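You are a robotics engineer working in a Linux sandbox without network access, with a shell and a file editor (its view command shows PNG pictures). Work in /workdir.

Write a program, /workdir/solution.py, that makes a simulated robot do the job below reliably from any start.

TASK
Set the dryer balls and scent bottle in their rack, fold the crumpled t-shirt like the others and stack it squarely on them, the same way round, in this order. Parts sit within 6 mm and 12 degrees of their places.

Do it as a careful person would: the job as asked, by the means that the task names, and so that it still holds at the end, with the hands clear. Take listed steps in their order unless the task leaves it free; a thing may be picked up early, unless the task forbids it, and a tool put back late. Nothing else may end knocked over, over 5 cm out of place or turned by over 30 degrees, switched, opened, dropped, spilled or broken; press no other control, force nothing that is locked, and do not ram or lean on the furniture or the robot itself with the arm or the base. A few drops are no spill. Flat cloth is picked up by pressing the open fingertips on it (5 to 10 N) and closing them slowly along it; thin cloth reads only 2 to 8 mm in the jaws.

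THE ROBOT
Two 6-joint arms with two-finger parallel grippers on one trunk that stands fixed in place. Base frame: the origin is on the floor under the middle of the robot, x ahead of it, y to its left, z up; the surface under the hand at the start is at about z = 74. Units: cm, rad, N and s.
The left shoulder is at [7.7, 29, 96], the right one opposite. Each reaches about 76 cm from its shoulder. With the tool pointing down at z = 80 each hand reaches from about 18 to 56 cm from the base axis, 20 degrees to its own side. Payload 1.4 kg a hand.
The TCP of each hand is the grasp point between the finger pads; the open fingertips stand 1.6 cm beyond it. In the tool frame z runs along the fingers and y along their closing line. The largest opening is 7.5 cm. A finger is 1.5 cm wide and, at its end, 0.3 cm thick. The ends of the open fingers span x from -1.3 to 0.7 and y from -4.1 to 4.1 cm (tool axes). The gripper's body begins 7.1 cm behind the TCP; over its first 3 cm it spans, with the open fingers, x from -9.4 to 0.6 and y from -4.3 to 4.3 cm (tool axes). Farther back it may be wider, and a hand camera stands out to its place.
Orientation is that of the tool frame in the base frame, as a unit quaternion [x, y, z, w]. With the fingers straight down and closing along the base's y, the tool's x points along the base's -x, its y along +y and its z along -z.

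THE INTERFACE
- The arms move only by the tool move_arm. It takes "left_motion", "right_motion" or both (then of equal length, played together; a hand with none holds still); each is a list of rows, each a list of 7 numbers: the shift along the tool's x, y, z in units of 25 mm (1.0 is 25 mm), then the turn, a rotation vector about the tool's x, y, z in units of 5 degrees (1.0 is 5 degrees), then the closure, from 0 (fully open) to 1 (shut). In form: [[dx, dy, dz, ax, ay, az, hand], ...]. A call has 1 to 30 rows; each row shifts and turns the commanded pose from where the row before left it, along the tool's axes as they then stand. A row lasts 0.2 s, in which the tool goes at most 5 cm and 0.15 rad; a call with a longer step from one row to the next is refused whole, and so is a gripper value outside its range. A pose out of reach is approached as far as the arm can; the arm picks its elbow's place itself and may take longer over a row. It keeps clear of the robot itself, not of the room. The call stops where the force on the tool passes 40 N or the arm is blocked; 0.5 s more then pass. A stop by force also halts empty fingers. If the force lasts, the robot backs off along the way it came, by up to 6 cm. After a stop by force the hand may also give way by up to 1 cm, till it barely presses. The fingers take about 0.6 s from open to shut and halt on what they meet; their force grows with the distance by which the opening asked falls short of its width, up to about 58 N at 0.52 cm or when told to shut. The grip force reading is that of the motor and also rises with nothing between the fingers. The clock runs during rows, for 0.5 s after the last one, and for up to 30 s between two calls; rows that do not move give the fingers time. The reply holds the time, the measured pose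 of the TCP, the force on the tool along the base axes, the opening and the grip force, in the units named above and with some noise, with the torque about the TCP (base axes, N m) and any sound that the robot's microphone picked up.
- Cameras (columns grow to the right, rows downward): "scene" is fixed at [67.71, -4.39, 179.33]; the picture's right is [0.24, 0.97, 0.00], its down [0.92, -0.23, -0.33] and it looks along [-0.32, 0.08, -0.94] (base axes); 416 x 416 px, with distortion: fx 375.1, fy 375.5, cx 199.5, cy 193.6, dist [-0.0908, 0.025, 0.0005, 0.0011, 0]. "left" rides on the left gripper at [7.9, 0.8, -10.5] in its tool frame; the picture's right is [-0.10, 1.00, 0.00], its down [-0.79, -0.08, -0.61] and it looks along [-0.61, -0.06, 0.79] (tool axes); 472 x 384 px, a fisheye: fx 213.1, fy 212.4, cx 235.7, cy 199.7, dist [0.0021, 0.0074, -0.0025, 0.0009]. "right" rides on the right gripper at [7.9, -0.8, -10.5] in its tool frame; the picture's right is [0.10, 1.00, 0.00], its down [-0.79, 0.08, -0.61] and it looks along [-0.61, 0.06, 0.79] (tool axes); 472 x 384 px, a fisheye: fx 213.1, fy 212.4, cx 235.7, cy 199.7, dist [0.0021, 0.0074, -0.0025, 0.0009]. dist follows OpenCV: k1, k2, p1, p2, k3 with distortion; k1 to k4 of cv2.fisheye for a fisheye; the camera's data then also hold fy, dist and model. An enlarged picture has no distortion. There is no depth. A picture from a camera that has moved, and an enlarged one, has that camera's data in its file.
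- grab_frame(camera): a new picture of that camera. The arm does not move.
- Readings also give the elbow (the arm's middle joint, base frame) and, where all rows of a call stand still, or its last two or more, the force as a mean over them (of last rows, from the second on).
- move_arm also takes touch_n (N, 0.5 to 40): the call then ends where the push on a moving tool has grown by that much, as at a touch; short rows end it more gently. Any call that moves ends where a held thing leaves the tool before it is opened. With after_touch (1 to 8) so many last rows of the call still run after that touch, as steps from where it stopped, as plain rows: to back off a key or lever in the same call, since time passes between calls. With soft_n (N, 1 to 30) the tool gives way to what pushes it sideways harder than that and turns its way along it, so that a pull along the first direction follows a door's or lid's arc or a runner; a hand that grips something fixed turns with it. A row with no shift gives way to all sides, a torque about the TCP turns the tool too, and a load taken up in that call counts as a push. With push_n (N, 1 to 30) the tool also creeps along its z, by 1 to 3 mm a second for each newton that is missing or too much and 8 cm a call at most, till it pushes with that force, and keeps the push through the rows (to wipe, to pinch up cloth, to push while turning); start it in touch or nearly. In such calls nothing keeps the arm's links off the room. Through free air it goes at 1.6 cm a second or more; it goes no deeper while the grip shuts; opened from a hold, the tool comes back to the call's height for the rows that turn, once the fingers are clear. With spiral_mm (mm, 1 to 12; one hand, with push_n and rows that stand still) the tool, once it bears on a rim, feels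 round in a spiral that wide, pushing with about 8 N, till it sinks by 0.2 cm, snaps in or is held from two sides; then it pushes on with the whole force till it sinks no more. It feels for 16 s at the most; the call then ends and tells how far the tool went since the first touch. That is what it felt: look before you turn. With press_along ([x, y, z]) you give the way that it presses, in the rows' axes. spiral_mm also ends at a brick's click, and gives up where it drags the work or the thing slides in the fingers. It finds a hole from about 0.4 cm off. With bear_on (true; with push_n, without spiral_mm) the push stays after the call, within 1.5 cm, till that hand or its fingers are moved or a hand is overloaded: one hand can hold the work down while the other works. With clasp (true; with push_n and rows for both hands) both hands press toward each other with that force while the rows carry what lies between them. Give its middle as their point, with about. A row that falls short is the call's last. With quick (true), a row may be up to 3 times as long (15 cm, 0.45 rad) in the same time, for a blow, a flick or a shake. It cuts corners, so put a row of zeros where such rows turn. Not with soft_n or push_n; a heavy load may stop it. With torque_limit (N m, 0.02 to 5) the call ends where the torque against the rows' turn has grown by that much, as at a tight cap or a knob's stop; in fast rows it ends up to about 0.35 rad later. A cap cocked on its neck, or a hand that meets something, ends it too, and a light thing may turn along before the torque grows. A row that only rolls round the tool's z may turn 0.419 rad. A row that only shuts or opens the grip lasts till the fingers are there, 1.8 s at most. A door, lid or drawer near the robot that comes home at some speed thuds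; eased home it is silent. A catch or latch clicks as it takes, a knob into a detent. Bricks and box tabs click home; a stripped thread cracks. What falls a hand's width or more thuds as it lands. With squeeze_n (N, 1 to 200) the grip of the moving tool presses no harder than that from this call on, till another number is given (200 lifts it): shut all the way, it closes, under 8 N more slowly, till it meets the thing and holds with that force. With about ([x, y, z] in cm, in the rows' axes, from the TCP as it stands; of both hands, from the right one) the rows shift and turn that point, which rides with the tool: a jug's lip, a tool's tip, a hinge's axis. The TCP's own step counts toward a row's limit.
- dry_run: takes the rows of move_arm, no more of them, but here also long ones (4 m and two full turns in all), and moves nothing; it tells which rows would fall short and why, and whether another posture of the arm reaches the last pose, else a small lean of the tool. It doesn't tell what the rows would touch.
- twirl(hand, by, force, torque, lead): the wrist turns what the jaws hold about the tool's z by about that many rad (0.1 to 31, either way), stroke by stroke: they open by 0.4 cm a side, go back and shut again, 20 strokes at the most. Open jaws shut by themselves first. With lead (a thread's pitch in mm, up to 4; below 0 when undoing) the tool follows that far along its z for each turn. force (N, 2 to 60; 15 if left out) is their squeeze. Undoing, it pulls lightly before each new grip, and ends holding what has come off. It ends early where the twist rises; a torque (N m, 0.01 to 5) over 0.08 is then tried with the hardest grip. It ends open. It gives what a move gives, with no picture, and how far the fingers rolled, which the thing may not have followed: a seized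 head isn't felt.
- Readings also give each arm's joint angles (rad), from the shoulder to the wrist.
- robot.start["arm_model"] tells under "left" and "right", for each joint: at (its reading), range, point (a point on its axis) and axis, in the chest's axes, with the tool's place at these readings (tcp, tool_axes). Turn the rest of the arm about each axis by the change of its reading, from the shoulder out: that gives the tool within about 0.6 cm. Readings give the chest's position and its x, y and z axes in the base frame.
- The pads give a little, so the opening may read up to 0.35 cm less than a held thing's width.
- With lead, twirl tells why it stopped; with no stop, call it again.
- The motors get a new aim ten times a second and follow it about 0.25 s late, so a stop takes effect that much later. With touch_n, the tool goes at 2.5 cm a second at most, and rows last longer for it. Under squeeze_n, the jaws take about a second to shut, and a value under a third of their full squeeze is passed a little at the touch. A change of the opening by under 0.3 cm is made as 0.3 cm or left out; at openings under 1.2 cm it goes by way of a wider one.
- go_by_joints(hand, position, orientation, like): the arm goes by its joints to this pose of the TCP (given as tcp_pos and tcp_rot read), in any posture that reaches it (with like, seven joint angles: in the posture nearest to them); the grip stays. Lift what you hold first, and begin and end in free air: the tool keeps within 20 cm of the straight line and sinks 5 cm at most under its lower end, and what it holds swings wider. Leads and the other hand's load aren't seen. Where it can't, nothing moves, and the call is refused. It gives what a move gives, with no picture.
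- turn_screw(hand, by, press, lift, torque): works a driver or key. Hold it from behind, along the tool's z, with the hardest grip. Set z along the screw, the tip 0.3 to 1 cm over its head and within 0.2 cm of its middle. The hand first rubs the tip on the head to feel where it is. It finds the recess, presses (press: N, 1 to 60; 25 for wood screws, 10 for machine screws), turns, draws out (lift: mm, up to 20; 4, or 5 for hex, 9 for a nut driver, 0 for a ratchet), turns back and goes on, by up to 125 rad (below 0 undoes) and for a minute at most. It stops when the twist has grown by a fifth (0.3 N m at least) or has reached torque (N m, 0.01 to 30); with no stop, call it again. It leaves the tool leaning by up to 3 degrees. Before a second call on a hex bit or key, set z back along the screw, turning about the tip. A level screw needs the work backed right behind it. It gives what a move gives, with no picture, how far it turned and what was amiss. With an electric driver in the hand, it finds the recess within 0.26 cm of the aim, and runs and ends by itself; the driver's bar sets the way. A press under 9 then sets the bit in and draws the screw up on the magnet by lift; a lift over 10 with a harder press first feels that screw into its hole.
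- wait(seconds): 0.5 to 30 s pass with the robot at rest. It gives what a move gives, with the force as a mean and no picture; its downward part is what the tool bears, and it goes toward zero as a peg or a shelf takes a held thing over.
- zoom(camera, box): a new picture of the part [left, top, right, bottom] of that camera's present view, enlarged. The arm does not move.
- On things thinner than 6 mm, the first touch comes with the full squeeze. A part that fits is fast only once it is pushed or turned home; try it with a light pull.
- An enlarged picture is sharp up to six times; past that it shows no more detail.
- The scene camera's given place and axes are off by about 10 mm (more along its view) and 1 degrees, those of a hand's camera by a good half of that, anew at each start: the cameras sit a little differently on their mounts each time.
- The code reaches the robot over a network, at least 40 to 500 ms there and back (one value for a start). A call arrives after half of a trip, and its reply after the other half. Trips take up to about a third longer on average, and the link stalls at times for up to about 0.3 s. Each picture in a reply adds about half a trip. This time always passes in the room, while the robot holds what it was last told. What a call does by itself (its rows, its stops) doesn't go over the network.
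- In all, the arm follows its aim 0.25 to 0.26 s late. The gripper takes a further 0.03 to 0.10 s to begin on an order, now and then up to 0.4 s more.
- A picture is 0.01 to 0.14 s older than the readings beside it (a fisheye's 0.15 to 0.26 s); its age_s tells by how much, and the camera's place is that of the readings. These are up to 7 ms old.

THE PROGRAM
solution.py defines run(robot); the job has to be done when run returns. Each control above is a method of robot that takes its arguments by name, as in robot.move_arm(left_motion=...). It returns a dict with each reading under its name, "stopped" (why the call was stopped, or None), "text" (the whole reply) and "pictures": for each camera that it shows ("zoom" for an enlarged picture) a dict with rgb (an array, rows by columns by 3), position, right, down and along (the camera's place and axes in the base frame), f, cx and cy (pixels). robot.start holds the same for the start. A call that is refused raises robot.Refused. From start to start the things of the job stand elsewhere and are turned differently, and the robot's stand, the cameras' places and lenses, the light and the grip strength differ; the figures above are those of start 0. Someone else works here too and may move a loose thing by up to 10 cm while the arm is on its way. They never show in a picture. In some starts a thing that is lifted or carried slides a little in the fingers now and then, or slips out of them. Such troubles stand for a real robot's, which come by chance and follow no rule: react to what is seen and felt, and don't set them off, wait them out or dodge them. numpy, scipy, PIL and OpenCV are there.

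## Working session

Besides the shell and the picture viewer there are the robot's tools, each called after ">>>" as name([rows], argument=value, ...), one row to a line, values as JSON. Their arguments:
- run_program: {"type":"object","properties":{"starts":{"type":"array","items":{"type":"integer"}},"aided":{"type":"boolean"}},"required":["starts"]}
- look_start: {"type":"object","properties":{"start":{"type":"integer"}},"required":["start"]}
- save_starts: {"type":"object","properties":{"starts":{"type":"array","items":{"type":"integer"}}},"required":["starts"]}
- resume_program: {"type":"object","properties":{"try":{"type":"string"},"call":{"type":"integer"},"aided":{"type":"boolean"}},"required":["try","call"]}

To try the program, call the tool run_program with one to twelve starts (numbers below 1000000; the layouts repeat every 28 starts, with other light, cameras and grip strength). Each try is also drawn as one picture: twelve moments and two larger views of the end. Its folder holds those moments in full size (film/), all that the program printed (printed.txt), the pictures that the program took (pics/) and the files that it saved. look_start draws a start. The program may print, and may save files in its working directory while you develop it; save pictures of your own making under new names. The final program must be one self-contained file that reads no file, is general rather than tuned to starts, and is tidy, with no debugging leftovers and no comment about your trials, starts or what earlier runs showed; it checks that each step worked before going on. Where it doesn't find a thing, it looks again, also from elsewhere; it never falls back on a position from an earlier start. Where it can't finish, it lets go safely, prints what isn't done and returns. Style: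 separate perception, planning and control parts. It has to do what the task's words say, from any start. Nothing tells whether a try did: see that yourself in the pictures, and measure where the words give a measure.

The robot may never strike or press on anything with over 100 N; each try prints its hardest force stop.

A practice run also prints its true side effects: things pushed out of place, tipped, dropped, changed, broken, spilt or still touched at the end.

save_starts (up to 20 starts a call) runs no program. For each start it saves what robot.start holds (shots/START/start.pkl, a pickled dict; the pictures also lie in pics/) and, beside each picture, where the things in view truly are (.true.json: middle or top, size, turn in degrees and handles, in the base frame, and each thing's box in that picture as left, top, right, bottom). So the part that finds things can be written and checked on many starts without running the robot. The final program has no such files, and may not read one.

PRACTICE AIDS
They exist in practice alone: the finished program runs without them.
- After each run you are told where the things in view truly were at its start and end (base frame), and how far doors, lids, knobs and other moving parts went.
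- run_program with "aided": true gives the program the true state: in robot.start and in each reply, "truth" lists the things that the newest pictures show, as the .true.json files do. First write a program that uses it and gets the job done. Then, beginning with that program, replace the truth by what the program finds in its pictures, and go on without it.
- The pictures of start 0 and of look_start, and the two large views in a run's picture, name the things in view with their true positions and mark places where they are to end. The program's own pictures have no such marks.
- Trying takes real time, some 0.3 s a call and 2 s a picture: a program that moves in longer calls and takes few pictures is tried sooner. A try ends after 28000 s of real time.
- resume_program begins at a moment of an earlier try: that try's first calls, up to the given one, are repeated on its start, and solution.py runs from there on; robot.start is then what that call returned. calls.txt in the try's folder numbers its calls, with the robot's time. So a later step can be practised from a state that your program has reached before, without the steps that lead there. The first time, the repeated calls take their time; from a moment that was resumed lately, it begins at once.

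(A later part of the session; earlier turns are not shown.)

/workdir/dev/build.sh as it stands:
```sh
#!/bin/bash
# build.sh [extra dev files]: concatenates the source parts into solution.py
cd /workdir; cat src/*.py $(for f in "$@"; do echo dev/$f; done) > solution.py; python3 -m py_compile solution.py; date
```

>>> run_program(starts=[0,1,3,4,5,6,11,14,18,22,23,26], aided=true)

```text
start 0: the program ran to its end; ended at 575 s after 380 calls; force stops 1, the hardest at 40 N; side effects: db tee is still touched; picture: runs/052_start0/film.png
truly, at the start (base frame, cm): wooden ball rack middle [43.7, 32.5, 74.9], turned 52.0 degrees; wool dryer ball middle [33.1, 14.4, 76.6], turned 109.0 degrees; wool dryer ball middle [34.1, -15.7, 76.6], turned -49.0 degrees; wool dryer ball middle [44.7, 9.2, 76.6], turned 97.0 degrees; wool dryer ball middle [67.0, 13.1, 76.6], turned 160.0 degrees; wool dryer ball middle [34.4, 4.3, 76.6], turned -27.0 degrees; wool dryer ball middle [32.4, -31.6, 76.6], turned 64.0 degrees; scent bottle middle [36.9, -5.1, 77.2], turned -6.0 degrees; teal t-shirt middle [52.2, -14.0, 76.2], its own corners (two of the hem, then the upper outer ends) [[47.1, -16.4, 74.3], [52.6, -13.4, 74.2], [55.4, -20.2, 74.1], [47.8, -2.5, 74.1]], the middle of its top edge [56.7, -10.5, 74.2], 22% lying open
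truly, at the end (base frame, cm): wooden ball rack middle [43.7, 32.5, 74.9], turned 52.0 degrees; wool dryer ball middle [52.4, 29.9, 77.5], turned 111.0 degrees; wool dryer ball middle [43.3, 28.6, 77.5], turned -29.0 degrees; wool dryer ball middle [47.4, 33.8, 77.5], turned 37.0 degrees; wool dryer ball middle [38.2, 32.6, 77.5], turned 121.0 degrees; wool dryer ball middle [48.3, 24.7, 77.5], turned 76.0 degrees; wool dryer ball middle [42.1, 37.9, 77.5], turned 169.0 degrees; scent bottle middle [35.9, 38.8, 77.7], turned 60.0 degrees; teal t-shirt middle [47.0, -9.8, 75.4], its own corners (two of the hem, then the upper outer ends) [[57.5, 4.6, 74.5], [61.2, -11.6, 75.8], [45.1, -13.6, 74.8], [41.7, -4.3, 75.6]], the middle of its top edge [52.8, -14.0, 77.3], 35% lying open; folded teal t-shirt middle [56.0, -53.5, 75.0], turned -93.0 degrees; folded teal t-shirt middle [56.2, -53.7, 77.1], turned -91.0 degrees
Racking a ball: the ball is not where it was.
Folding the shirt in half: the left hand holds no cloth.
Folding the shirt in half: the left hand holds no cloth.
Folding the shirt in half: the left hand holds no cloth.
Not done: folding the shirt in half did not work

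start 1: the program ran to its end; ended at 529 s after 366 calls; force stops 0; side effects: none; picture: runs/052_start1/film.png
truly, at the start (base frame, cm): wooden ball rack middle [59.0, 29.1, 74.9], turned 78.0 degrees; wool dryer ball middle [48.3, 6.1, 76.6], turned -13.0 degrees; wool dryer ball middle [33.5, -2.9, 76.6], turned -130.0 degrees; wool dryer ball middle [61.0, 9.6, 76.6], turned -63.0 degrees; wool dryer ball middle [42.5, -3.1, 76.6], turned 58.0 degrees; wool dryer ball middle [42.2, -13.2, 76.6], turned -74.0 degrees; wool dryer ball middle [44.7, -23.3, 76.6], turned -38.0 degrees; scent bottle middle [55.1, -32.2, 77.2], turned -172.0 degrees; teal t-shirt middle [61.8, -19.5, 76.2], its own corners (two of the hem, then the upper outer ends) [[56.6, -21.4, 74.3], [62.2, -18.9, 74.2], [64.6, -25.9, 74.1], [58.3, -7.7, 74.2]], the middle of its top edge [66.6, -16.3, 74.2], 22% lying open; folded teal t-shirt middle [52.1, -48.0, 77.1], turned -82.0 degrees; folded teal t-shirt middle [52.1, -47.1, 75.0], turned -84.0 degrees
truly, at the end (base frame, cm): wooden ball rack middle [59.0, 29.1, 74.9], turned 78.0 degrees; wool dryer ball middle [61.6, 31.8, 77.5], turned 15.0 degrees; wool dryer ball middle [68.0, 30.5, 77.5], turned -98.0 degrees; wool dryer ball middle [53.9, 26.7, 77.5], turned -86.0 degrees; wool dryer ball middle [66.6, 24.0, 77.5], turned 141.0 degrees; wool dryer ball middle [60.1, 25.5, 77.5], turned -82.0 degrees; wool dryer ball middle [55.3, 33.2, 77.5], turned 27.0 degrees; scent bottle middle [42.9, 29.4, 75.2], turned -108.0 degrees; teal t-shirt middle [50.6, 0.6, 74.7], its own corners (two of the hem, then the upper outer ends) [[72.1, 6.2, 75.8], [72.6, -12.6, 74.2], [44.1, -15.2, 74.1], [42.5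, 13.4, 74.3]], the middle of its top edge [30.6, 0.5, 74.2], 79% lying open; folded teal t-shirt middle [52.1, -48.0, 77.1], turned -82.0 degrees; folded teal t-shirt middle [52.1, -47.1, 75.0], turned -84.0 degrees; wooden tray middle [50.0, 73.0, 75.1], turned -90.0 degrees
Racking a bottle: nothing is held: the left hand reads 0.0 cm.
Racking a bottle: the bottle is not where it was.
Racking a bottle: the bottle is not where it was.
Racking a bottle: the bottle is not where it was.
Folding a side in: the hands cannot reach the shirt.
Folding a side in: the hands cannot reach the shirt.
Folding a side in: the hands cannot reach the shirt.
Not done: the bottle not in the rack; folding a side in did not work

start 3: the program ran to its end; ended at 368 s after 247 calls; force stops 0; side effects: none; picture: runs/052_start3/film.png
truly, at the start (base frame, cm): wooden ball rack middle [47.7, 28.1, 74.9], turned -123.0 degrees; wool dryer ball middle [45.4, 7.5, 76.6], turned 142.0 degrees; wool dryer ball middle [40.4, -10.7, 76.6], turned -173.0 degrees; wool dryer ball middle [57.7, 3.4, 76.6], turned 76.0 degrees; wool dryer ball middle [34.9, 5.4, 76.6], turned 11.0 degrees; wool dryer ball middle [42.3, -29.7, 76.6], turned 165.0 degrees; wool dryer ball middle [35.7, -19.8, 76.6], turned -127.0 degrees; scent bottle middle [42.5, -20.4, 77.2], turned 17.0 degrees; teal t-shirt middle [61.4, -20.5, 76.2], its own corners (two of the hem, then the upper outer ends) [[56.8, -23.6, 74.3], [61.7, -19.8, 74.2], [65.6, -26.1, 74.1], [55.3, -9.8, 74.2]], the middle of its top edge [65.4, -16.3, 74.2], 22% lying open
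truly, at the end (base frame, cm): wooden ball rack middle [47.7, 28.1, 74.9], turned -123.0 degrees; wool dryer ball middle [49.7, 22.9, 77.5], turned 91.0 degrees; wool dryer ball middle [47.8, 31.9, 77.5], turned -151.0 degrees; wool dryer ball middle [38.8, 30.0, 77.5], turned 52.0 degrees; wool dryer ball middle [53.2, 28.4, 77.5], turned -15.0 degrees; wool dryer ball middle [44.3, 26.4, 77.5], turned -127.0 degrees; wool dryer ball middle [42.5, 35.6, 77.5], turned -78.0 degrees; scent bottle middle [56.0, 22.7, 77.7], turned 75.0 degrees; teal t-shirt middle [51.1, -5.6, 74.6], its own corners (two of the hem, then the upper outer ends) [[72.3, 10.9, 74.5], [74.7, -18.0, 74.5], [46.3, -21.3, 74.1], [41.0, 8.6, 74.1]], the middle of its top edge [31.4, -7.3, 74.2], 88% lying open; folded teal t-shirt middle [60.9, -53.4, 77.1], turned -106.0 degrees; folded teal t-shirt middle [60.7, -53.0, 75.0], turned -109.0 degrees
Racking a ball: the ball is not where it was.
Folding a side in: the hands cannot reach the shirt.
Folding a side in: the hands cannot reach the shirt.
Folding a side in: the hands cannot reach the shirt.
Not done: folding a side in did not work

start 4: the program ran to its end; ended at 586 s after 388 calls; force stops 1, the hardest at 40 N; side effects: none; picture: runs/052_start4/film.png
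truly, at the start (base frame, cm): wooden ball rack middle [31.6, 39.9, 74.9], turned 31.0 degrees; wool dryer ball middle [28.4, 10.7, 76.6], turned -80.0 degrees; wool dryer ball middle [25.9, 20.0, 76.6], turned 52.0 degrees; wool dryer ball middle [44.1, 11.3, 76.6], turned -127.0 degrees; wool dryer ball middle [49.4, 26.0, 76.6], turned -148.0 degrees; wool dryer ball middle [26.2, -24.3, 76.6], turned 19.0 degrees; wool dryer ball middle [28.2, -0.2, 76.6], turned -133.0 degrees; scent bottle middle [26.8, -11.7, 77.2], turned 144.0 degrees; teal t-shirt middle [40.2, -0.9, 76.2], its own corners (two of the hem, then the upper outer ends) [[34.8, -1.9, 74.3], [40.8, -0.4, 74.2], [41.8, -7.7, 74.1], [38.9, 11.4, 74.2]], the middle of its top edge [45.5, 1.4, 74.2], 21% lying open
truly, at the end (base frame, cm): wooden ball rack middle [31.6, 39.9, 74.9], turned 31.0 degrees; wool dryer ball middle [33.1, 31.0, 77.5], turned 6.0 degrees; wool dryer ball middle [32.1, 45.6, 77.5], turned 64.0 degrees; wool dryer ball middle [35.4, 39.9, 77.5], turned 110.0 degrees; wool dryer ball middle [38.8, 34.3, 77.5], turned -126.0 degrees; wool dryer ball middle [26.4, 42.2, 77.5], turned 46.0 degrees; wool dryer ball middle [29.7, 36.5, 77.5], turned 0.0 degrees; scent bottle middle [26.5, 48.5, 77.7], turned -149.0 degrees; teal t-shirt middle [46.0, -37.6, 79.0], its own corners (two of the hem, then the upper outer ends) [[54.3, -28.7, 78.9], [57.4, -38.8, 79.0], [45.3, -49.2, 79.5], [39.0, -34.5, 79.6]], the middle of its top edge [56.1, -32.7, 78.9], 30% lying open; wooden tray middle [35.0, 83.0, 75.1], turned -90.0 degrees; folded teal t-shirt middle [49.0, -39.9, 77.1], turned -72.0 degrees; folded teal t-shirt middle [49.0, -38.9, 75.0], turned -76.0 degrees
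Racking a ball: the ball is not where it was.
Racking a ball: the ball is not where it was.
Done.

start 5: the program ran to its end; ended at 524 s after 312 calls; force stops 0; side effects: none; picture: runs/052_start5/film.png
truly, at the start (base frame, cm): wooden ball rack middle [40.8, 1.0, 74.9], turned 98.0 degrees; wool dryer ball middle [60.7, -14.8, 76.6], turned 80.0 degrees; wool dryer ball middle [46.1, -15.7, 76.6], turned -77.0 degrees; wool dryer ball middle [60.9, -5.5, 76.6], turned 21.0 degrees; wool dryer ball middle [32.1, -14.6, 76.6], turned -140.0 degrees; wool dryer ball middle [30.6, -25.5, 76.6], turned -121.0 degrees; wool dryer ball middle [36.9, -48.0, 76.6], turned 153.0 degrees; scent bottle middle [37.9, -36.6, 77.2], turned -31.0 degrees; teal t-shirt middle [52.2, -34.0, 76.2], its own corners (two of the hem, then the upper outer ends) [[47.1, -36.3, 74.3], [52.6, -33.4, 74.2], [55.4, -40.2, 74.1], [47.8, -22.5, 74.1]], the middle of its top edge [56.7, -30.5, 74.2], 22% lying open; wooden tray middle [45.0, 53.0, 75.1], turned -90.0 degrees
truly, at the end (base frame, cm): wooden ball rack middle [40.8, 1.0, 74.9], turned 98.0 degrees; wool dryer ball middle [42.3, 4.6, 77.5], turned 177.0 degrees; wool dryer ball middle [43.3, -2.0, 77.5], turned 10.0 degrees; wool dryer ball middle [35.9, 3.7, 77.6], turned 91.0 degrees; wool dryer ball middle [49.6, -1.1, 77.5], turned -134.0 degrees; wool dryer ball middle [36.8, -2.9, 77.5], turned -73.0 degrees; wool dryer ball middle [48.7, 5.4, 77.5], turned 170.0 degrees; scent bottle middle [30.9, -0.5, 77.7], turned 13.0 degrees; teal t-shirt middle [51.4, -24.4, 74.7], its own corners (two of the hem, then the upper outer ends) [[69.3, -11.9, 75.9], [76.2, -27.0, 74.2], [49.4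, -39.6, 74.1], [38.3, -8.9, 74.8]], the middle of its top edge [33.2, -32.3, 74.2], 79% lying open; wooden tray middle [45.0, 53.0, 75.1], turned -90.0 degrees; folded teal t-shirt middle [47.6, -74.9, 77.1], turned -117.0 degrees; folded teal t-shirt middle [47.4, -74.0, 75.0], turned -120.0 degrees
Folding a side in: the hands cannot reach the shirt.
Folding a side in: the hands cannot reach the shirt.
Folding a side in: the hands cannot reach the shirt.
Not done: folding a side in did not work

start 6: the program ran to its end; ended at 918 s after 530 calls; force stops 0; side effects: none; picture: runs/052_start6/film.png
truly, at the start (base frame, cm): wooden ball rack middle [36.3, 18.9, 74.9], turned 176.0 degrees; wool dryer ball middle [42.4, -1.5, 76.6], turned 37.0 degrees; wool dryer ball middle [65.2, -1.3, 76.6], turned 160.0 degrees; wool dryer ball middle [54.1, 4.6, 76.6], turned 12.0 degrees; wool dryer ball middle [37.8, -11.1, 76.6], turned 175.0 degrees; wool dryer ball middle [29.0, -20.3, 76.6], turned -143.0 degrees; wool dryer ball middle [45.3, -39.1, 76.6], turned -176.0 degrees; scent bottle middle [36.3, -25.4, 77.2], turned -50.0 degrees; teal t-shirt middle [54.4, -20.8, 76.2], its own corners (two of the hem, then the upper outer ends) [[49.3, -23.0, 74.3], [54.8, -20.2, 74.2], [57.6, -27.0, 74.1], [50.1, -9.2, 74.2]], the middle of its top edge [59.0, -17.3, 74.2], 22% lying open
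truly, at the end (base frame, cm): wooden ball rack middle [36.3, 18.9, 74.9], turned 176.0 degrees; wool dryer ball middle [39.1, 14.1, 77.5], turned 84.0 degrees; wool dryer ball middle [33.6, 27.6, 77.5], turned -92.0 degrees; wool dryer ball middle [40.2, 27.1, 77.6], turned 115.0 degrees; wool dryer ball middle [39.7, 20.6, 77.5], turned 147.0 degrees; wool dryer ball middle [32.6, 14.7, 77.5], turned -51.0 degrees; wool dryer ball middle [33.1, 21.2, 77.5], turned -34.0 degrees; scent bottle middle [35.6, 8.9, 77.7], turned 5.0 degrees; teal t-shirt middle [43.8, -13.4, 75.5], its own corners (two of the hem, then the upper outer ends) [[49.0, -8.0, 76.2], [51.4, -14.8, 76.1], [42.4, -14.3, 74.7], [45.4, -11.3, 74.5]], the middle of its top edge [38.7, -6.3, 74.2], 26% lying open; wooden tray middle [45.0, 63.0, 75.1], turned -90.0 degrees; folded teal t-shirt middle [50.8, -64.1, 75.0], turned -85.0 degrees; folded teal t-shirt middle [50.8, -65.0, 77.1], turned -82.0 degrees
Folding the shirt in half: the left arm cannot carry the shirt there.
Folding the shirt in half: the arm fell short of a pose.
Letting the shirt go: the arm fell short of a pose.
Stacking the shirt: the right hand holds no cloth.
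Stacking the shirt: the right hand holds no cloth.
Stacking the shirt: the right hand holds no cloth.
Not done: stacking the shirt did not work

start 11: the program ran to its end; ended at 436 s after 266 calls; force stops 0; side effects: none; picture: runs/052_start11/film.png
truly, at the start (base frame, cm): wooden ball rack middle [61.0, 17.3, 74.9], turned -113.0 degrees; wool dryer ball middle [32.1, 14.3, 76.6], turned -162.0 degrees; wool dryer ball middle [39.8, 11.0, 76.6], turned -94.0 degrees; wool dryer ball middle [29.9, -7.4, 76.6], turned 8.0 degrees; wool dryer ball middle [41.3, 2.7, 76.6], turned 70.0 degrees; wool dryer ball middle [53.4, -0.5, 76.6], turned -77.0 degrees; wool dryer ball middle [42.6, -26.8, 76.6], turned 177.0 degrees; scent bottle middle [22.0, -0.6, 77.2], turned -113.0 degrees; teal t-shirt middle [50.7, -17.5, 76.2], its own corners (two of the hem, then the upper outer ends) [[45.7, -20.0, 74.3], [51.1, -17.0, 74.2], [54.1, -23.7, 74.1], [46.1, -6.1, 74.2]], the middle of its top edge [55.2, -13.9, 74.2], 22% lying open; folded teal t-shirt middle [52.4, -45.1, 77.1], turned -88.0 degrees; folded teal t-shirt middle [52.2, -44.8, 75.0], turned -91.0 degrees
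truly, at the end (base frame, cm): wooden ball rack middle [62.2, 17.0, 74.9], turned -113.0 degrees; wool dryer ball middle [65.0, 12.2, 77.6], turned -89.0 degrees; wool dryer ball middle [61.6, 20.8, 77.5], turned -69.0 degrees; wool dryer ball middle [55.6, 23.3, 77.6], turned 91.0 degrees; wool dryer ball middle [67.6, 18.2, 77.5], turned 80.0 degrees; wool dryer ball middle [59.0, 14.7, 77.5], turned -111.0 degrees; wool dryer ball middle [53.0, 17.2, 77.5], turned -153.0 degrees; scent bottle middle [71.5, 13.1, 77.7], turned -56.0 degrees; teal t-shirt middle [46.5, -12.0, 74.6], its own corners (two of the hem, then the upper outer ends) [[68.9, 2.1, 74.5], [62.6, -22.6, 74.1], [39.2, -27.2, 74.1], [39.4, -1.0, 74.1]], the middle of its top edge [27.1, -12.0, 74.2], 83% lying open; wooden tray middle [40.0, 73.0, 75.1], turned -90.0 degrees; folded teal t-shirt middle [52.4, -45.1, 77.1], turned -88.0 degrees; folded teal t-shirt middle [52.2, -44.8, 75.0], turned -91.0 degrees
Racking a ball: the ball is not where it was.
Racking a ball: the rack is not seen from the hand.
Folding a side in: the hands cannot reach the shirt.
Folding a side in: the hands cannot reach the shirt.
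Folding a side in: the hands cannot reach the shirt.
Not done: folding a side in did not work

start 14: the program ran to its end; ended at 514 s after 344 calls; force stops 0; side effects: none; picture: runs/052_start14/film.png
truly, at the start (base frame, cm): wooden ball rack middle [55.9, 34.9, 74.9], turned 93.0 degrees; wool dryer ball middle [47.6, 3.8, 76.6], turned -4.0 degrees; wool dryer ball middle [67.3, 3.4, 76.6], turned -174.0 degrees; wool dryer ball middle [53.1, 21.6, 76.6], turned 3.0 degrees; wool dryer ball middle [41.5, 19.9, 76.6], turned 33.0 degrees; wool dryer ball middle [43.2, -5.8, 76.6], turned 35.0 degrees; wool dryer ball middle [35.1, -21.6, 76.6], turned -111.0 degrees; scent bottle middle [42.5, -15.3, 77.2], turned 22.0 degrees; teal t-shirt middle [57.2, -14.0, 76.2], its own corners (two of the hem, then the upper outer ends) [[52.1, -16.4, 74.3], [57.6, -13.4, 74.2], [60.4, -20.2, 74.1], [52.8, -2.5, 74.1]], the middle of its top edge [61.7, -10.5, 74.2], 22% lying open
truly, at the end (base frame, cm): wooden ball rack middle [55.9, 34.9, 74.9], turned 93.0 degrees; wool dryer ball middle [57.7, 38.3, 77.5], turned 58.0 degrees; wool dryer ball middle [51.6, 31.4, 77.5], turned -144.0 degrees; wool dryer ball middle [64.6, 32.0, 77.5], turned -12.0 degrees; wool dryer ball middle [64.2, 38.6, 77.5], turned 70.0 degrees; wool dryer ball middle [58.0, 31.7, 77.5], turned 44.0 degrees; wool dryer ball middle [51.2, 37.9, 77.5], turned -36.0 degrees; scent bottle middle [46.0, 34.4, 77.7], turned 105.0 degrees; teal t-shirt middle [52.4, -5.6, 74.7], its own corners (two of the hem, then the upper outer ends) [[72.2, 5.6, 74.9], [73.9, -9.7, 74.2], [47.3, -18.1, 74.1], [42.2, 12.1, 74.7]], the middle of its top edge [33.0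, -10.6, 74.2], 79% lying open; wooden tray middle [50.0, 73.0, 75.1], turned -90.0 degrees
Spreading the shirt: the arm fell short of a pose.
Spreading the shirt: the arm fell short of a pose.
Folding a side in: the hands cannot reach the shirt.
Folding a side in: the hands cannot reach the shirt.
Folding a side in: the hands cannot reach the shirt.
Not done: folding a side in did not work

start 18: the program ran to its end; ended at 777 s after 534 calls; force stops 0; side effects: none; picture: runs/052_start18/film.png
truly, at the start (base frame, cm): wooden ball rack middle [46.0, 16.3, 74.9], turned 32.0 degrees; wool dryer ball middle [29.5, 3.3, 76.6], turned 2.0 degrees; wool dryer ball middle [48.8, -11.9, 76.6], turned -170.0 degrees; wool dryer ball middle [43.2, -4.1, 76.6], turned 110.0 degrees; wool dryer ball middle [28.6, 12.9, 76.6], turned 172.0 degrees; wool dryer ball middle [25.0, -15.0, 76.6], turned 8.0 degrees; wool dryer ball middle [33.5, -4.8, 76.6], turned 92.0 degrees; scent bottle middle [22.3, -42.2, 77.2], turned -97.0 degrees; teal t-shirt middle [42.2, -24.0, 76.2], its own corners (two of the hem, then the upper outer ends) [[37.1, -26.4, 74.3], [42.6, -23.4, 74.2], [45.4, -30.2, 74.1], [37.8, -12.5, 74.1]], the middle of its top edge [46.7, -20.5, 74.2], 22% lying open
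truly, at the end (base frame, cm): wooden ball rack middle [44.9, 16.7, 74.9], turned 35.0 degrees; wool dryer ball middle [47.2, 7.9, 77.5], turned 84.0 degrees; wool dryer ball middle [44.9, 22.3, 77.5], turned -131.0 degrees; wool dryer ball middle [48.7, 17.0, 77.5], turned -177.0 degrees; wool dryer ball middle [39.5, 18.5, 77.5], turned -72.0 degrees; wool dryer ball middle [52.5, 11.7, 77.4], turned 105.0 degrees; scent bottle middle [39.2, 24.9, 77.7], turned -79.0 degrees; teal t-shirt middle [48.3, -17.3, 74.9], its own corners (two of the hem, then the upper outer ends) [[67.2, -11.1, 75.2], [68.3, -21.3, 76.3], [39.8, -20.1, 75.3], [42.4, -14.3, 75.9]], the middle of its top edge [29.6, -22.5, 74.2], 53% lying open; folded teal t-shirt middle [36.4, -63.3, 77.1], turned -61.0 degrees; folded teal t-shirt middle [36.0, -63.4, 75.0], turned -63.0 degrees
Spreading the shirt: the arm fell short of a pose.
Letting the shirt go: the arm fell short of a pose.
Folding the shirt in half: the shirt does not lie where it did.
Folding the shirt in half: the arm was stopped in row 3 (right hand): the held thing left the tool.
Folding the shirt in half: the shirt does not lie where it did.
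Not done: folding the shirt in half did not work

start 22: the program ran to its end; ended at 397 s after 239 calls; force stops 0; side effects: none; picture: runs/052_start22/film.png
truly, at the start (base frame, cm): wooden ball rack middle [34.9, 36.3, 74.9], turned -57.0 degrees; wool dryer ball middle [35.3, 17.1, 76.6], turned 146.0 degrees; wool dryer ball middle [45.0, 18.6, 76.6], turned 114.0 degrees; wool dryer ball middle [55.8, 10.1, 76.6], turned 120.0 degrees; wool dryer ball middle [34.0, -18.4, 76.6], turned 70.0 degrees; wool dryer ball middle [25.8, 4.8, 76.6], turned 4.0 degrees; wool dryer ball middle [18.7, -3.3, 76.6], turned 85.0 degrees; scent bottle middle [26.9, -7.5, 77.2], turned 39.0 degrees; teal t-shirt middle [42.2, -4.0, 76.2], its own corners (two of the hem, then the upper outer ends) [[37.1, -6.3, 74.3], [42.6, -3.4, 74.2], [45.4, -10.2, 74.1], [37.8, 7.5, 74.1]], the middle of its top edge [46.7, -0.5, 74.2], 22% lying open; folded teal t-shirt middle [41.8, -36.8, 77.1], turned -105.0 degrees; folded teal t-shirt middle [41.6, -36.5, 75.0], turned -108.0 degrees
truly, at the end (base frame, cm): wooden ball rack middle [34.9, 36.3, 74.9], turned -57.0 degrees; wool dryer ball middle [40.5, 35.9, 77.5], turned -129.0 degrees; wool dryer ball middle [36.9, 41.5, 77.5], turned -101.0 degrees; wool dryer ball middle [35.0, 32.5, 77.5], turned 165.0 degrees; wool dryer ball middle [31.5, 38.0, 77.5], turned -174.0 degrees; wool dryer ball middle [29.5, 29.0, 77.5], turned -28.0 degrees; wool dryer ball middle [18.7, -3.3, 76.6], turned 85.0 degrees; scent bottle middle [43.5, 41.7, 77.7], turned 128.0 degrees; teal t-shirt middle [50.2, 5.8, 74.8], its own corners (two of the hem, then the upper outer ends) [[71.2, 12.7, 75.2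], [71.5, -4.5, 74.2], [45.1, -5.8, 74.1], [42.4, 17.1, 75.0]], the middle of its top edge [30.5, 5.0, 74.2], 76% lying open; folded teal t-shirt middle [41.8, -36.8, 77.1], turned -105.0 degrees; folded teal t-shirt middle [41.6, -36.5, 75.0], turned -108.0 degrees; wooden tray middle [35.0, 83.0, 75.1], turned -90.0 degrees
Racking a ball: no ball is in reach.
Racking a ball: no ball is in reach.
Racking a ball: no ball is in reach.
Racking a ball: no ball is in reach.
Racking a ball: no ball is in reach.
Racking a ball: no ball is in reach.
Racking a ball: no ball is in reach.
Racking a ball: no ball is in reach.
Racking a ball: no ball is in reach.
Spreading the shirt: the arm fell short of a pose.
Folding a side in: the hands cannot reach the shirt.
Folding a side in: the hands cannot reach the shirt.
Folding a side in: the hands cannot reach the shirt.
Not done: 1 of the balls not in the rack; folding a side in did not work

start 23: the program ran to its end; ended at 776 s after 455 calls; force stops 0; side effects: none; picture: runs/052_start23/film.png
truly, at the start (base frame, cm): wooden ball rack middle [48.8, 25.1, 74.9], turned 79.0 degrees; wool dryer ball middle [37.6, -1.1, 76.6], turned 116.0 degrees; wool dryer ball middle [39.0, 7.9, 76.6], turned -44.0 degrees; wool dryer ball middle [52.2, 2.6, 76.6], turned 12.0 degrees; wool dryer ball middle [28.4, -0.7, 76.6], turned 102.0 degrees; wool dryer ball middle [27.3, -14.5, 76.6], turned 58.0 degrees; wool dryer ball middle [27.3, -26.0, 76.6], turned -69.0 degrees; scent bottle middle [32.2, -36.9, 77.2], turned -117.0 degrees; teal t-shirt middle [51.0, -23.8, 76.2], its own corners (two of the hem, then the upper outer ends) [[46.7, -27.3, 74.3], [51.3, -23.1, 74.2], [55.8, -28.9, 74.1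], [43.9, -13.8, 74.2]], the middle of its top edge [54.6, -19.2, 74.2], 22% lying open; folded teal t-shirt middle [50.6, -43.1, 77.1], turned -88.0 degrees; folded teal t-shirt middle [50.5, -42.7, 75.0], turned -91.0 degrees
truly, at the end (base frame, cm): wooden ball rack middle [48.8, 25.1, 74.9], turned 79.0 degrees; wool dryer ball middle [56.4, 20.2, 77.5], turned -109.0 degrees; wool dryer ball middle [57.8, 26.6, 77.5], turned -16.0 degrees; wool dryer ball middle [50.1, 21.4, 77.4], turned 35.0 degrees; wool dryer ball middle [51.4, 27.9, 77.5], turned 163.0 degrees; wool dryer ball middle [45.1, 29.2, 77.5], turned 121.0 degrees; wool dryer ball middle [43.7, 22.8, 77.5], turned 49.0 degrees; scent bottle middle [39.0, 27.1, 77.7], turned 39.0 degrees; teal t-shirt middle [47.4, -41.9, 79.2], its own corners (two of the hem, then the upper outer ends) [[50.0, -42.2, 78.7], [58.8, -45.8, 79.7], [41.0, -43.1, 79.5], [52.2, -29.5, 75.4]], the middle of its top edge [59.8, -45.0, 79.4], 30% lying open; wooden tray middle [40.0, 68.0, 75.1], turned -90.0 degrees; folded teal t-shirt middle [50.6, -43.1, 77.1], turned -88.0 degrees; folded teal t-shirt middle [50.5, -42.7, 75.0], turned -91.0 degrees
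Spreading the shirt: the arm fell short of a pose.
Letting the shirt go: the arm fell short of a pose.
Spreading the shirt: the arm fell short of a pose.
Spreading the shirt: the arm fell short of a pose.
Spreading the shirt: the arm fell short of a pose.
Spreading the shirt: the arm fell short of a pose.
Spreading the shirt: the arm was stopped in row 2 (left hand): the arm was blocked (arm near the other arm).
Spreading the shirt: the arm fell short of a pose.
Done.

start 26: the program ran to its end; ended at 525 s after 357 calls; force stops 0; side effects: none; picture: runs/052_start26/film.png
truly, at the start (base frame, cm): wooden ball rack middle [46.7, 35.5, 74.9], turned -16.0 degrees; wool dryer ball middle [33.7, 11.2, 76.6], turned 19.0 degrees; wool dryer ball middle [64.5, 14.1, 76.6], turned 130.0 degrees; wool dryer ball middle [44.1, 13.3, 76.6], turned 150.0 degrees; wool dryer ball middle [31.6, 42.8, 76.6], turned -39.0 degrees; wool dryer ball middle [38.6, 1.3, 76.6], turned 6.0 degrees; wool dryer ball middle [30.2, -7.6, 76.6], turned -179.0 degrees; scent bottle middle [37.9, -7.5, 77.2], turned -137.0 degrees; teal t-shirt middle [57.1, -5.3, 76.2], its own corners (two of the hem, then the upper outer ends) [[51.7, -6.8, 74.3], [57.6, -4.8, 74.2], [59.3, -12.0, 74.1], [54.7, 6.7, 74.1]], the middle of its top edge [62.2, -2.6, 74.2], 22% lying open
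truly, at the end (base frame, cm): wooden ball rack middle [46.5, 35.4, 74.9], turned -15.0 degrees; wool dryer ball middle [47.4, 26.3, 77.5], turned 122.0 degrees; wool dryer ball middle [41.1, 27.9, 77.5], turned 99.0 degrees; wool dryer ball middle [44.5, 40.6, 77.4], turned 154.0 degrees; wool dryer ball middle [42.7, 34.3, 77.5], turned -109.0 degrees; wool dryer ball middle [49.0, 32.6, 77.5], turned 112.0 degrees; wool dryer ball middle [50.8, 38.9, 77.5], turned -143.0 degrees; scent bottle middle [49.2, 45.1, 77.7], turned -68.0 degrees; teal t-shirt middle [50.1, -2.3, 74.8], its own corners (two of the hem, then the upper outer ends) [[70.2, 2.6, 75.4], [70.7, -2.7, 75.3], [41.0, -8.4, 76.0], [41.5, 5.6, 76.5]], the middle of its top edge [30.5, -5.6, 74.2], 53% lying open; folded teal t-shirt middle [48.2, -40.6, 75.0], turned -92.0 degrees; folded teal t-shirt middle [48.4, -40.9, 77.1], turned -89.0 degrees
Racking a ball: the ball is not where it was.
Folding the shirt in half: the arm fell short of a pose.
Folding the shirt in half: the arm fell short of a pose.
Folding the shirt in half: the arm fell short of a pose.
Not done: folding the shirt in half did not work
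```

```bash
cd /workdir; ls; ls src dev; wc -l src/*; cat dev/c.sh dev/r.sh dev/resume.sh
```

```text
__pycache__
dev
pics
runs
shots
solution.py
src
start0
view
dev:
build.sh
c.sh
cam.py
d1.py
ds.pkl
ds.py
e1.py
e2.py
e3.py
ed.py
kin.py
last.sh
lay.py
lib.py
m.py
mk.sh
mock.py
r.sh
resume.sh
show.py
spy.py
st.py
t1.py
t10.py
t11.py
t12.py
t13.py
t14.py
t15.py
t16.py
t17.py
t18.py
t19.py
t2.py
t20.py
t21.py
t22.py
t23.py
t24.py
t25.py
t26.py
t27.py
t28.py
t29.py
t3.py
t4.py
t5.py
t6.py
t7.py
t8.py
t9.py
t_tip.py
v.py
x1.py
x_arc.py
x_balls.py
x_base.py
x_bottle.py
x_half2.py
x_half3.py
x_lay2.py
x_pile.py
x_press.py
x_probe.py
x_resume.py
x_side.py
x_strip.py
x_two.py

src:
a_head.py
b_see.py
b_see_cloth.py
c_eyes.py
d_plan.py
e_plan_cloth.py
f_control.py
g_job.py
h_fold.py
z_run.py
   214 src/a_head.py
   426 src/b_see.py
   233 src/b_see_cloth.py
    43 src/c_eyes.py
   182 src/d_plan.py
   247 src/e_plan_cloth.py
   138 src/f_control.py
   494 src/g_job.py
   404 src/h_fold.py
    10 src/z_run.py
  2391 total
#!/bin/bash
# c.sh run/start [pattern to drop] : the cloth part of a log, short
sed -n '/ shirt \[/,$p' /workdir/runs/${1/\//_start}/log.txt | grep -vE "${2:-carried|site|sight|press|miss}" | sed -E 's/array\(//g; s/\]\),/]/g; s/ +/ /g; s/np.float64//g; s/ top [0-9.]+ wall [0-9]+//; s/'"'"'//g' | cut -c1-${3:-190}
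#!/bin/bash
# r.sh run pattern: greps the logs of a run
for d in /workdir/runs/$1_start*; do echo "== ${d##*start}"; grep -E "$2" $d/log.txt | cut -c1-${3:-170}; done
#!/bin/bash
# resume.sh 045/14 mark[:k] 'python lines using f' : builds solution.py to go on from a mark
d=/workdir/runs/${1/\//_start}; m=${2%%:*}; k=1; [[ $2 == *:* ]] && k=${2##*:}
line=$(grep "^$m " $d/marks.txt | sed -n ${k}p); n=$(echo "$line" | cut -d' ' -f2)
printf 'def run(robot):\n    f = restore(robot, %s, %s)\n    %s\n' "$n" "$(echo "$line" | cut -d' ' -f3-)" "$3" > /workdir/dev/x_resume.py
/workdir/dev/build.sh spy.py $4 x_resume.py; echo "try $(basename $d) call $n"
```

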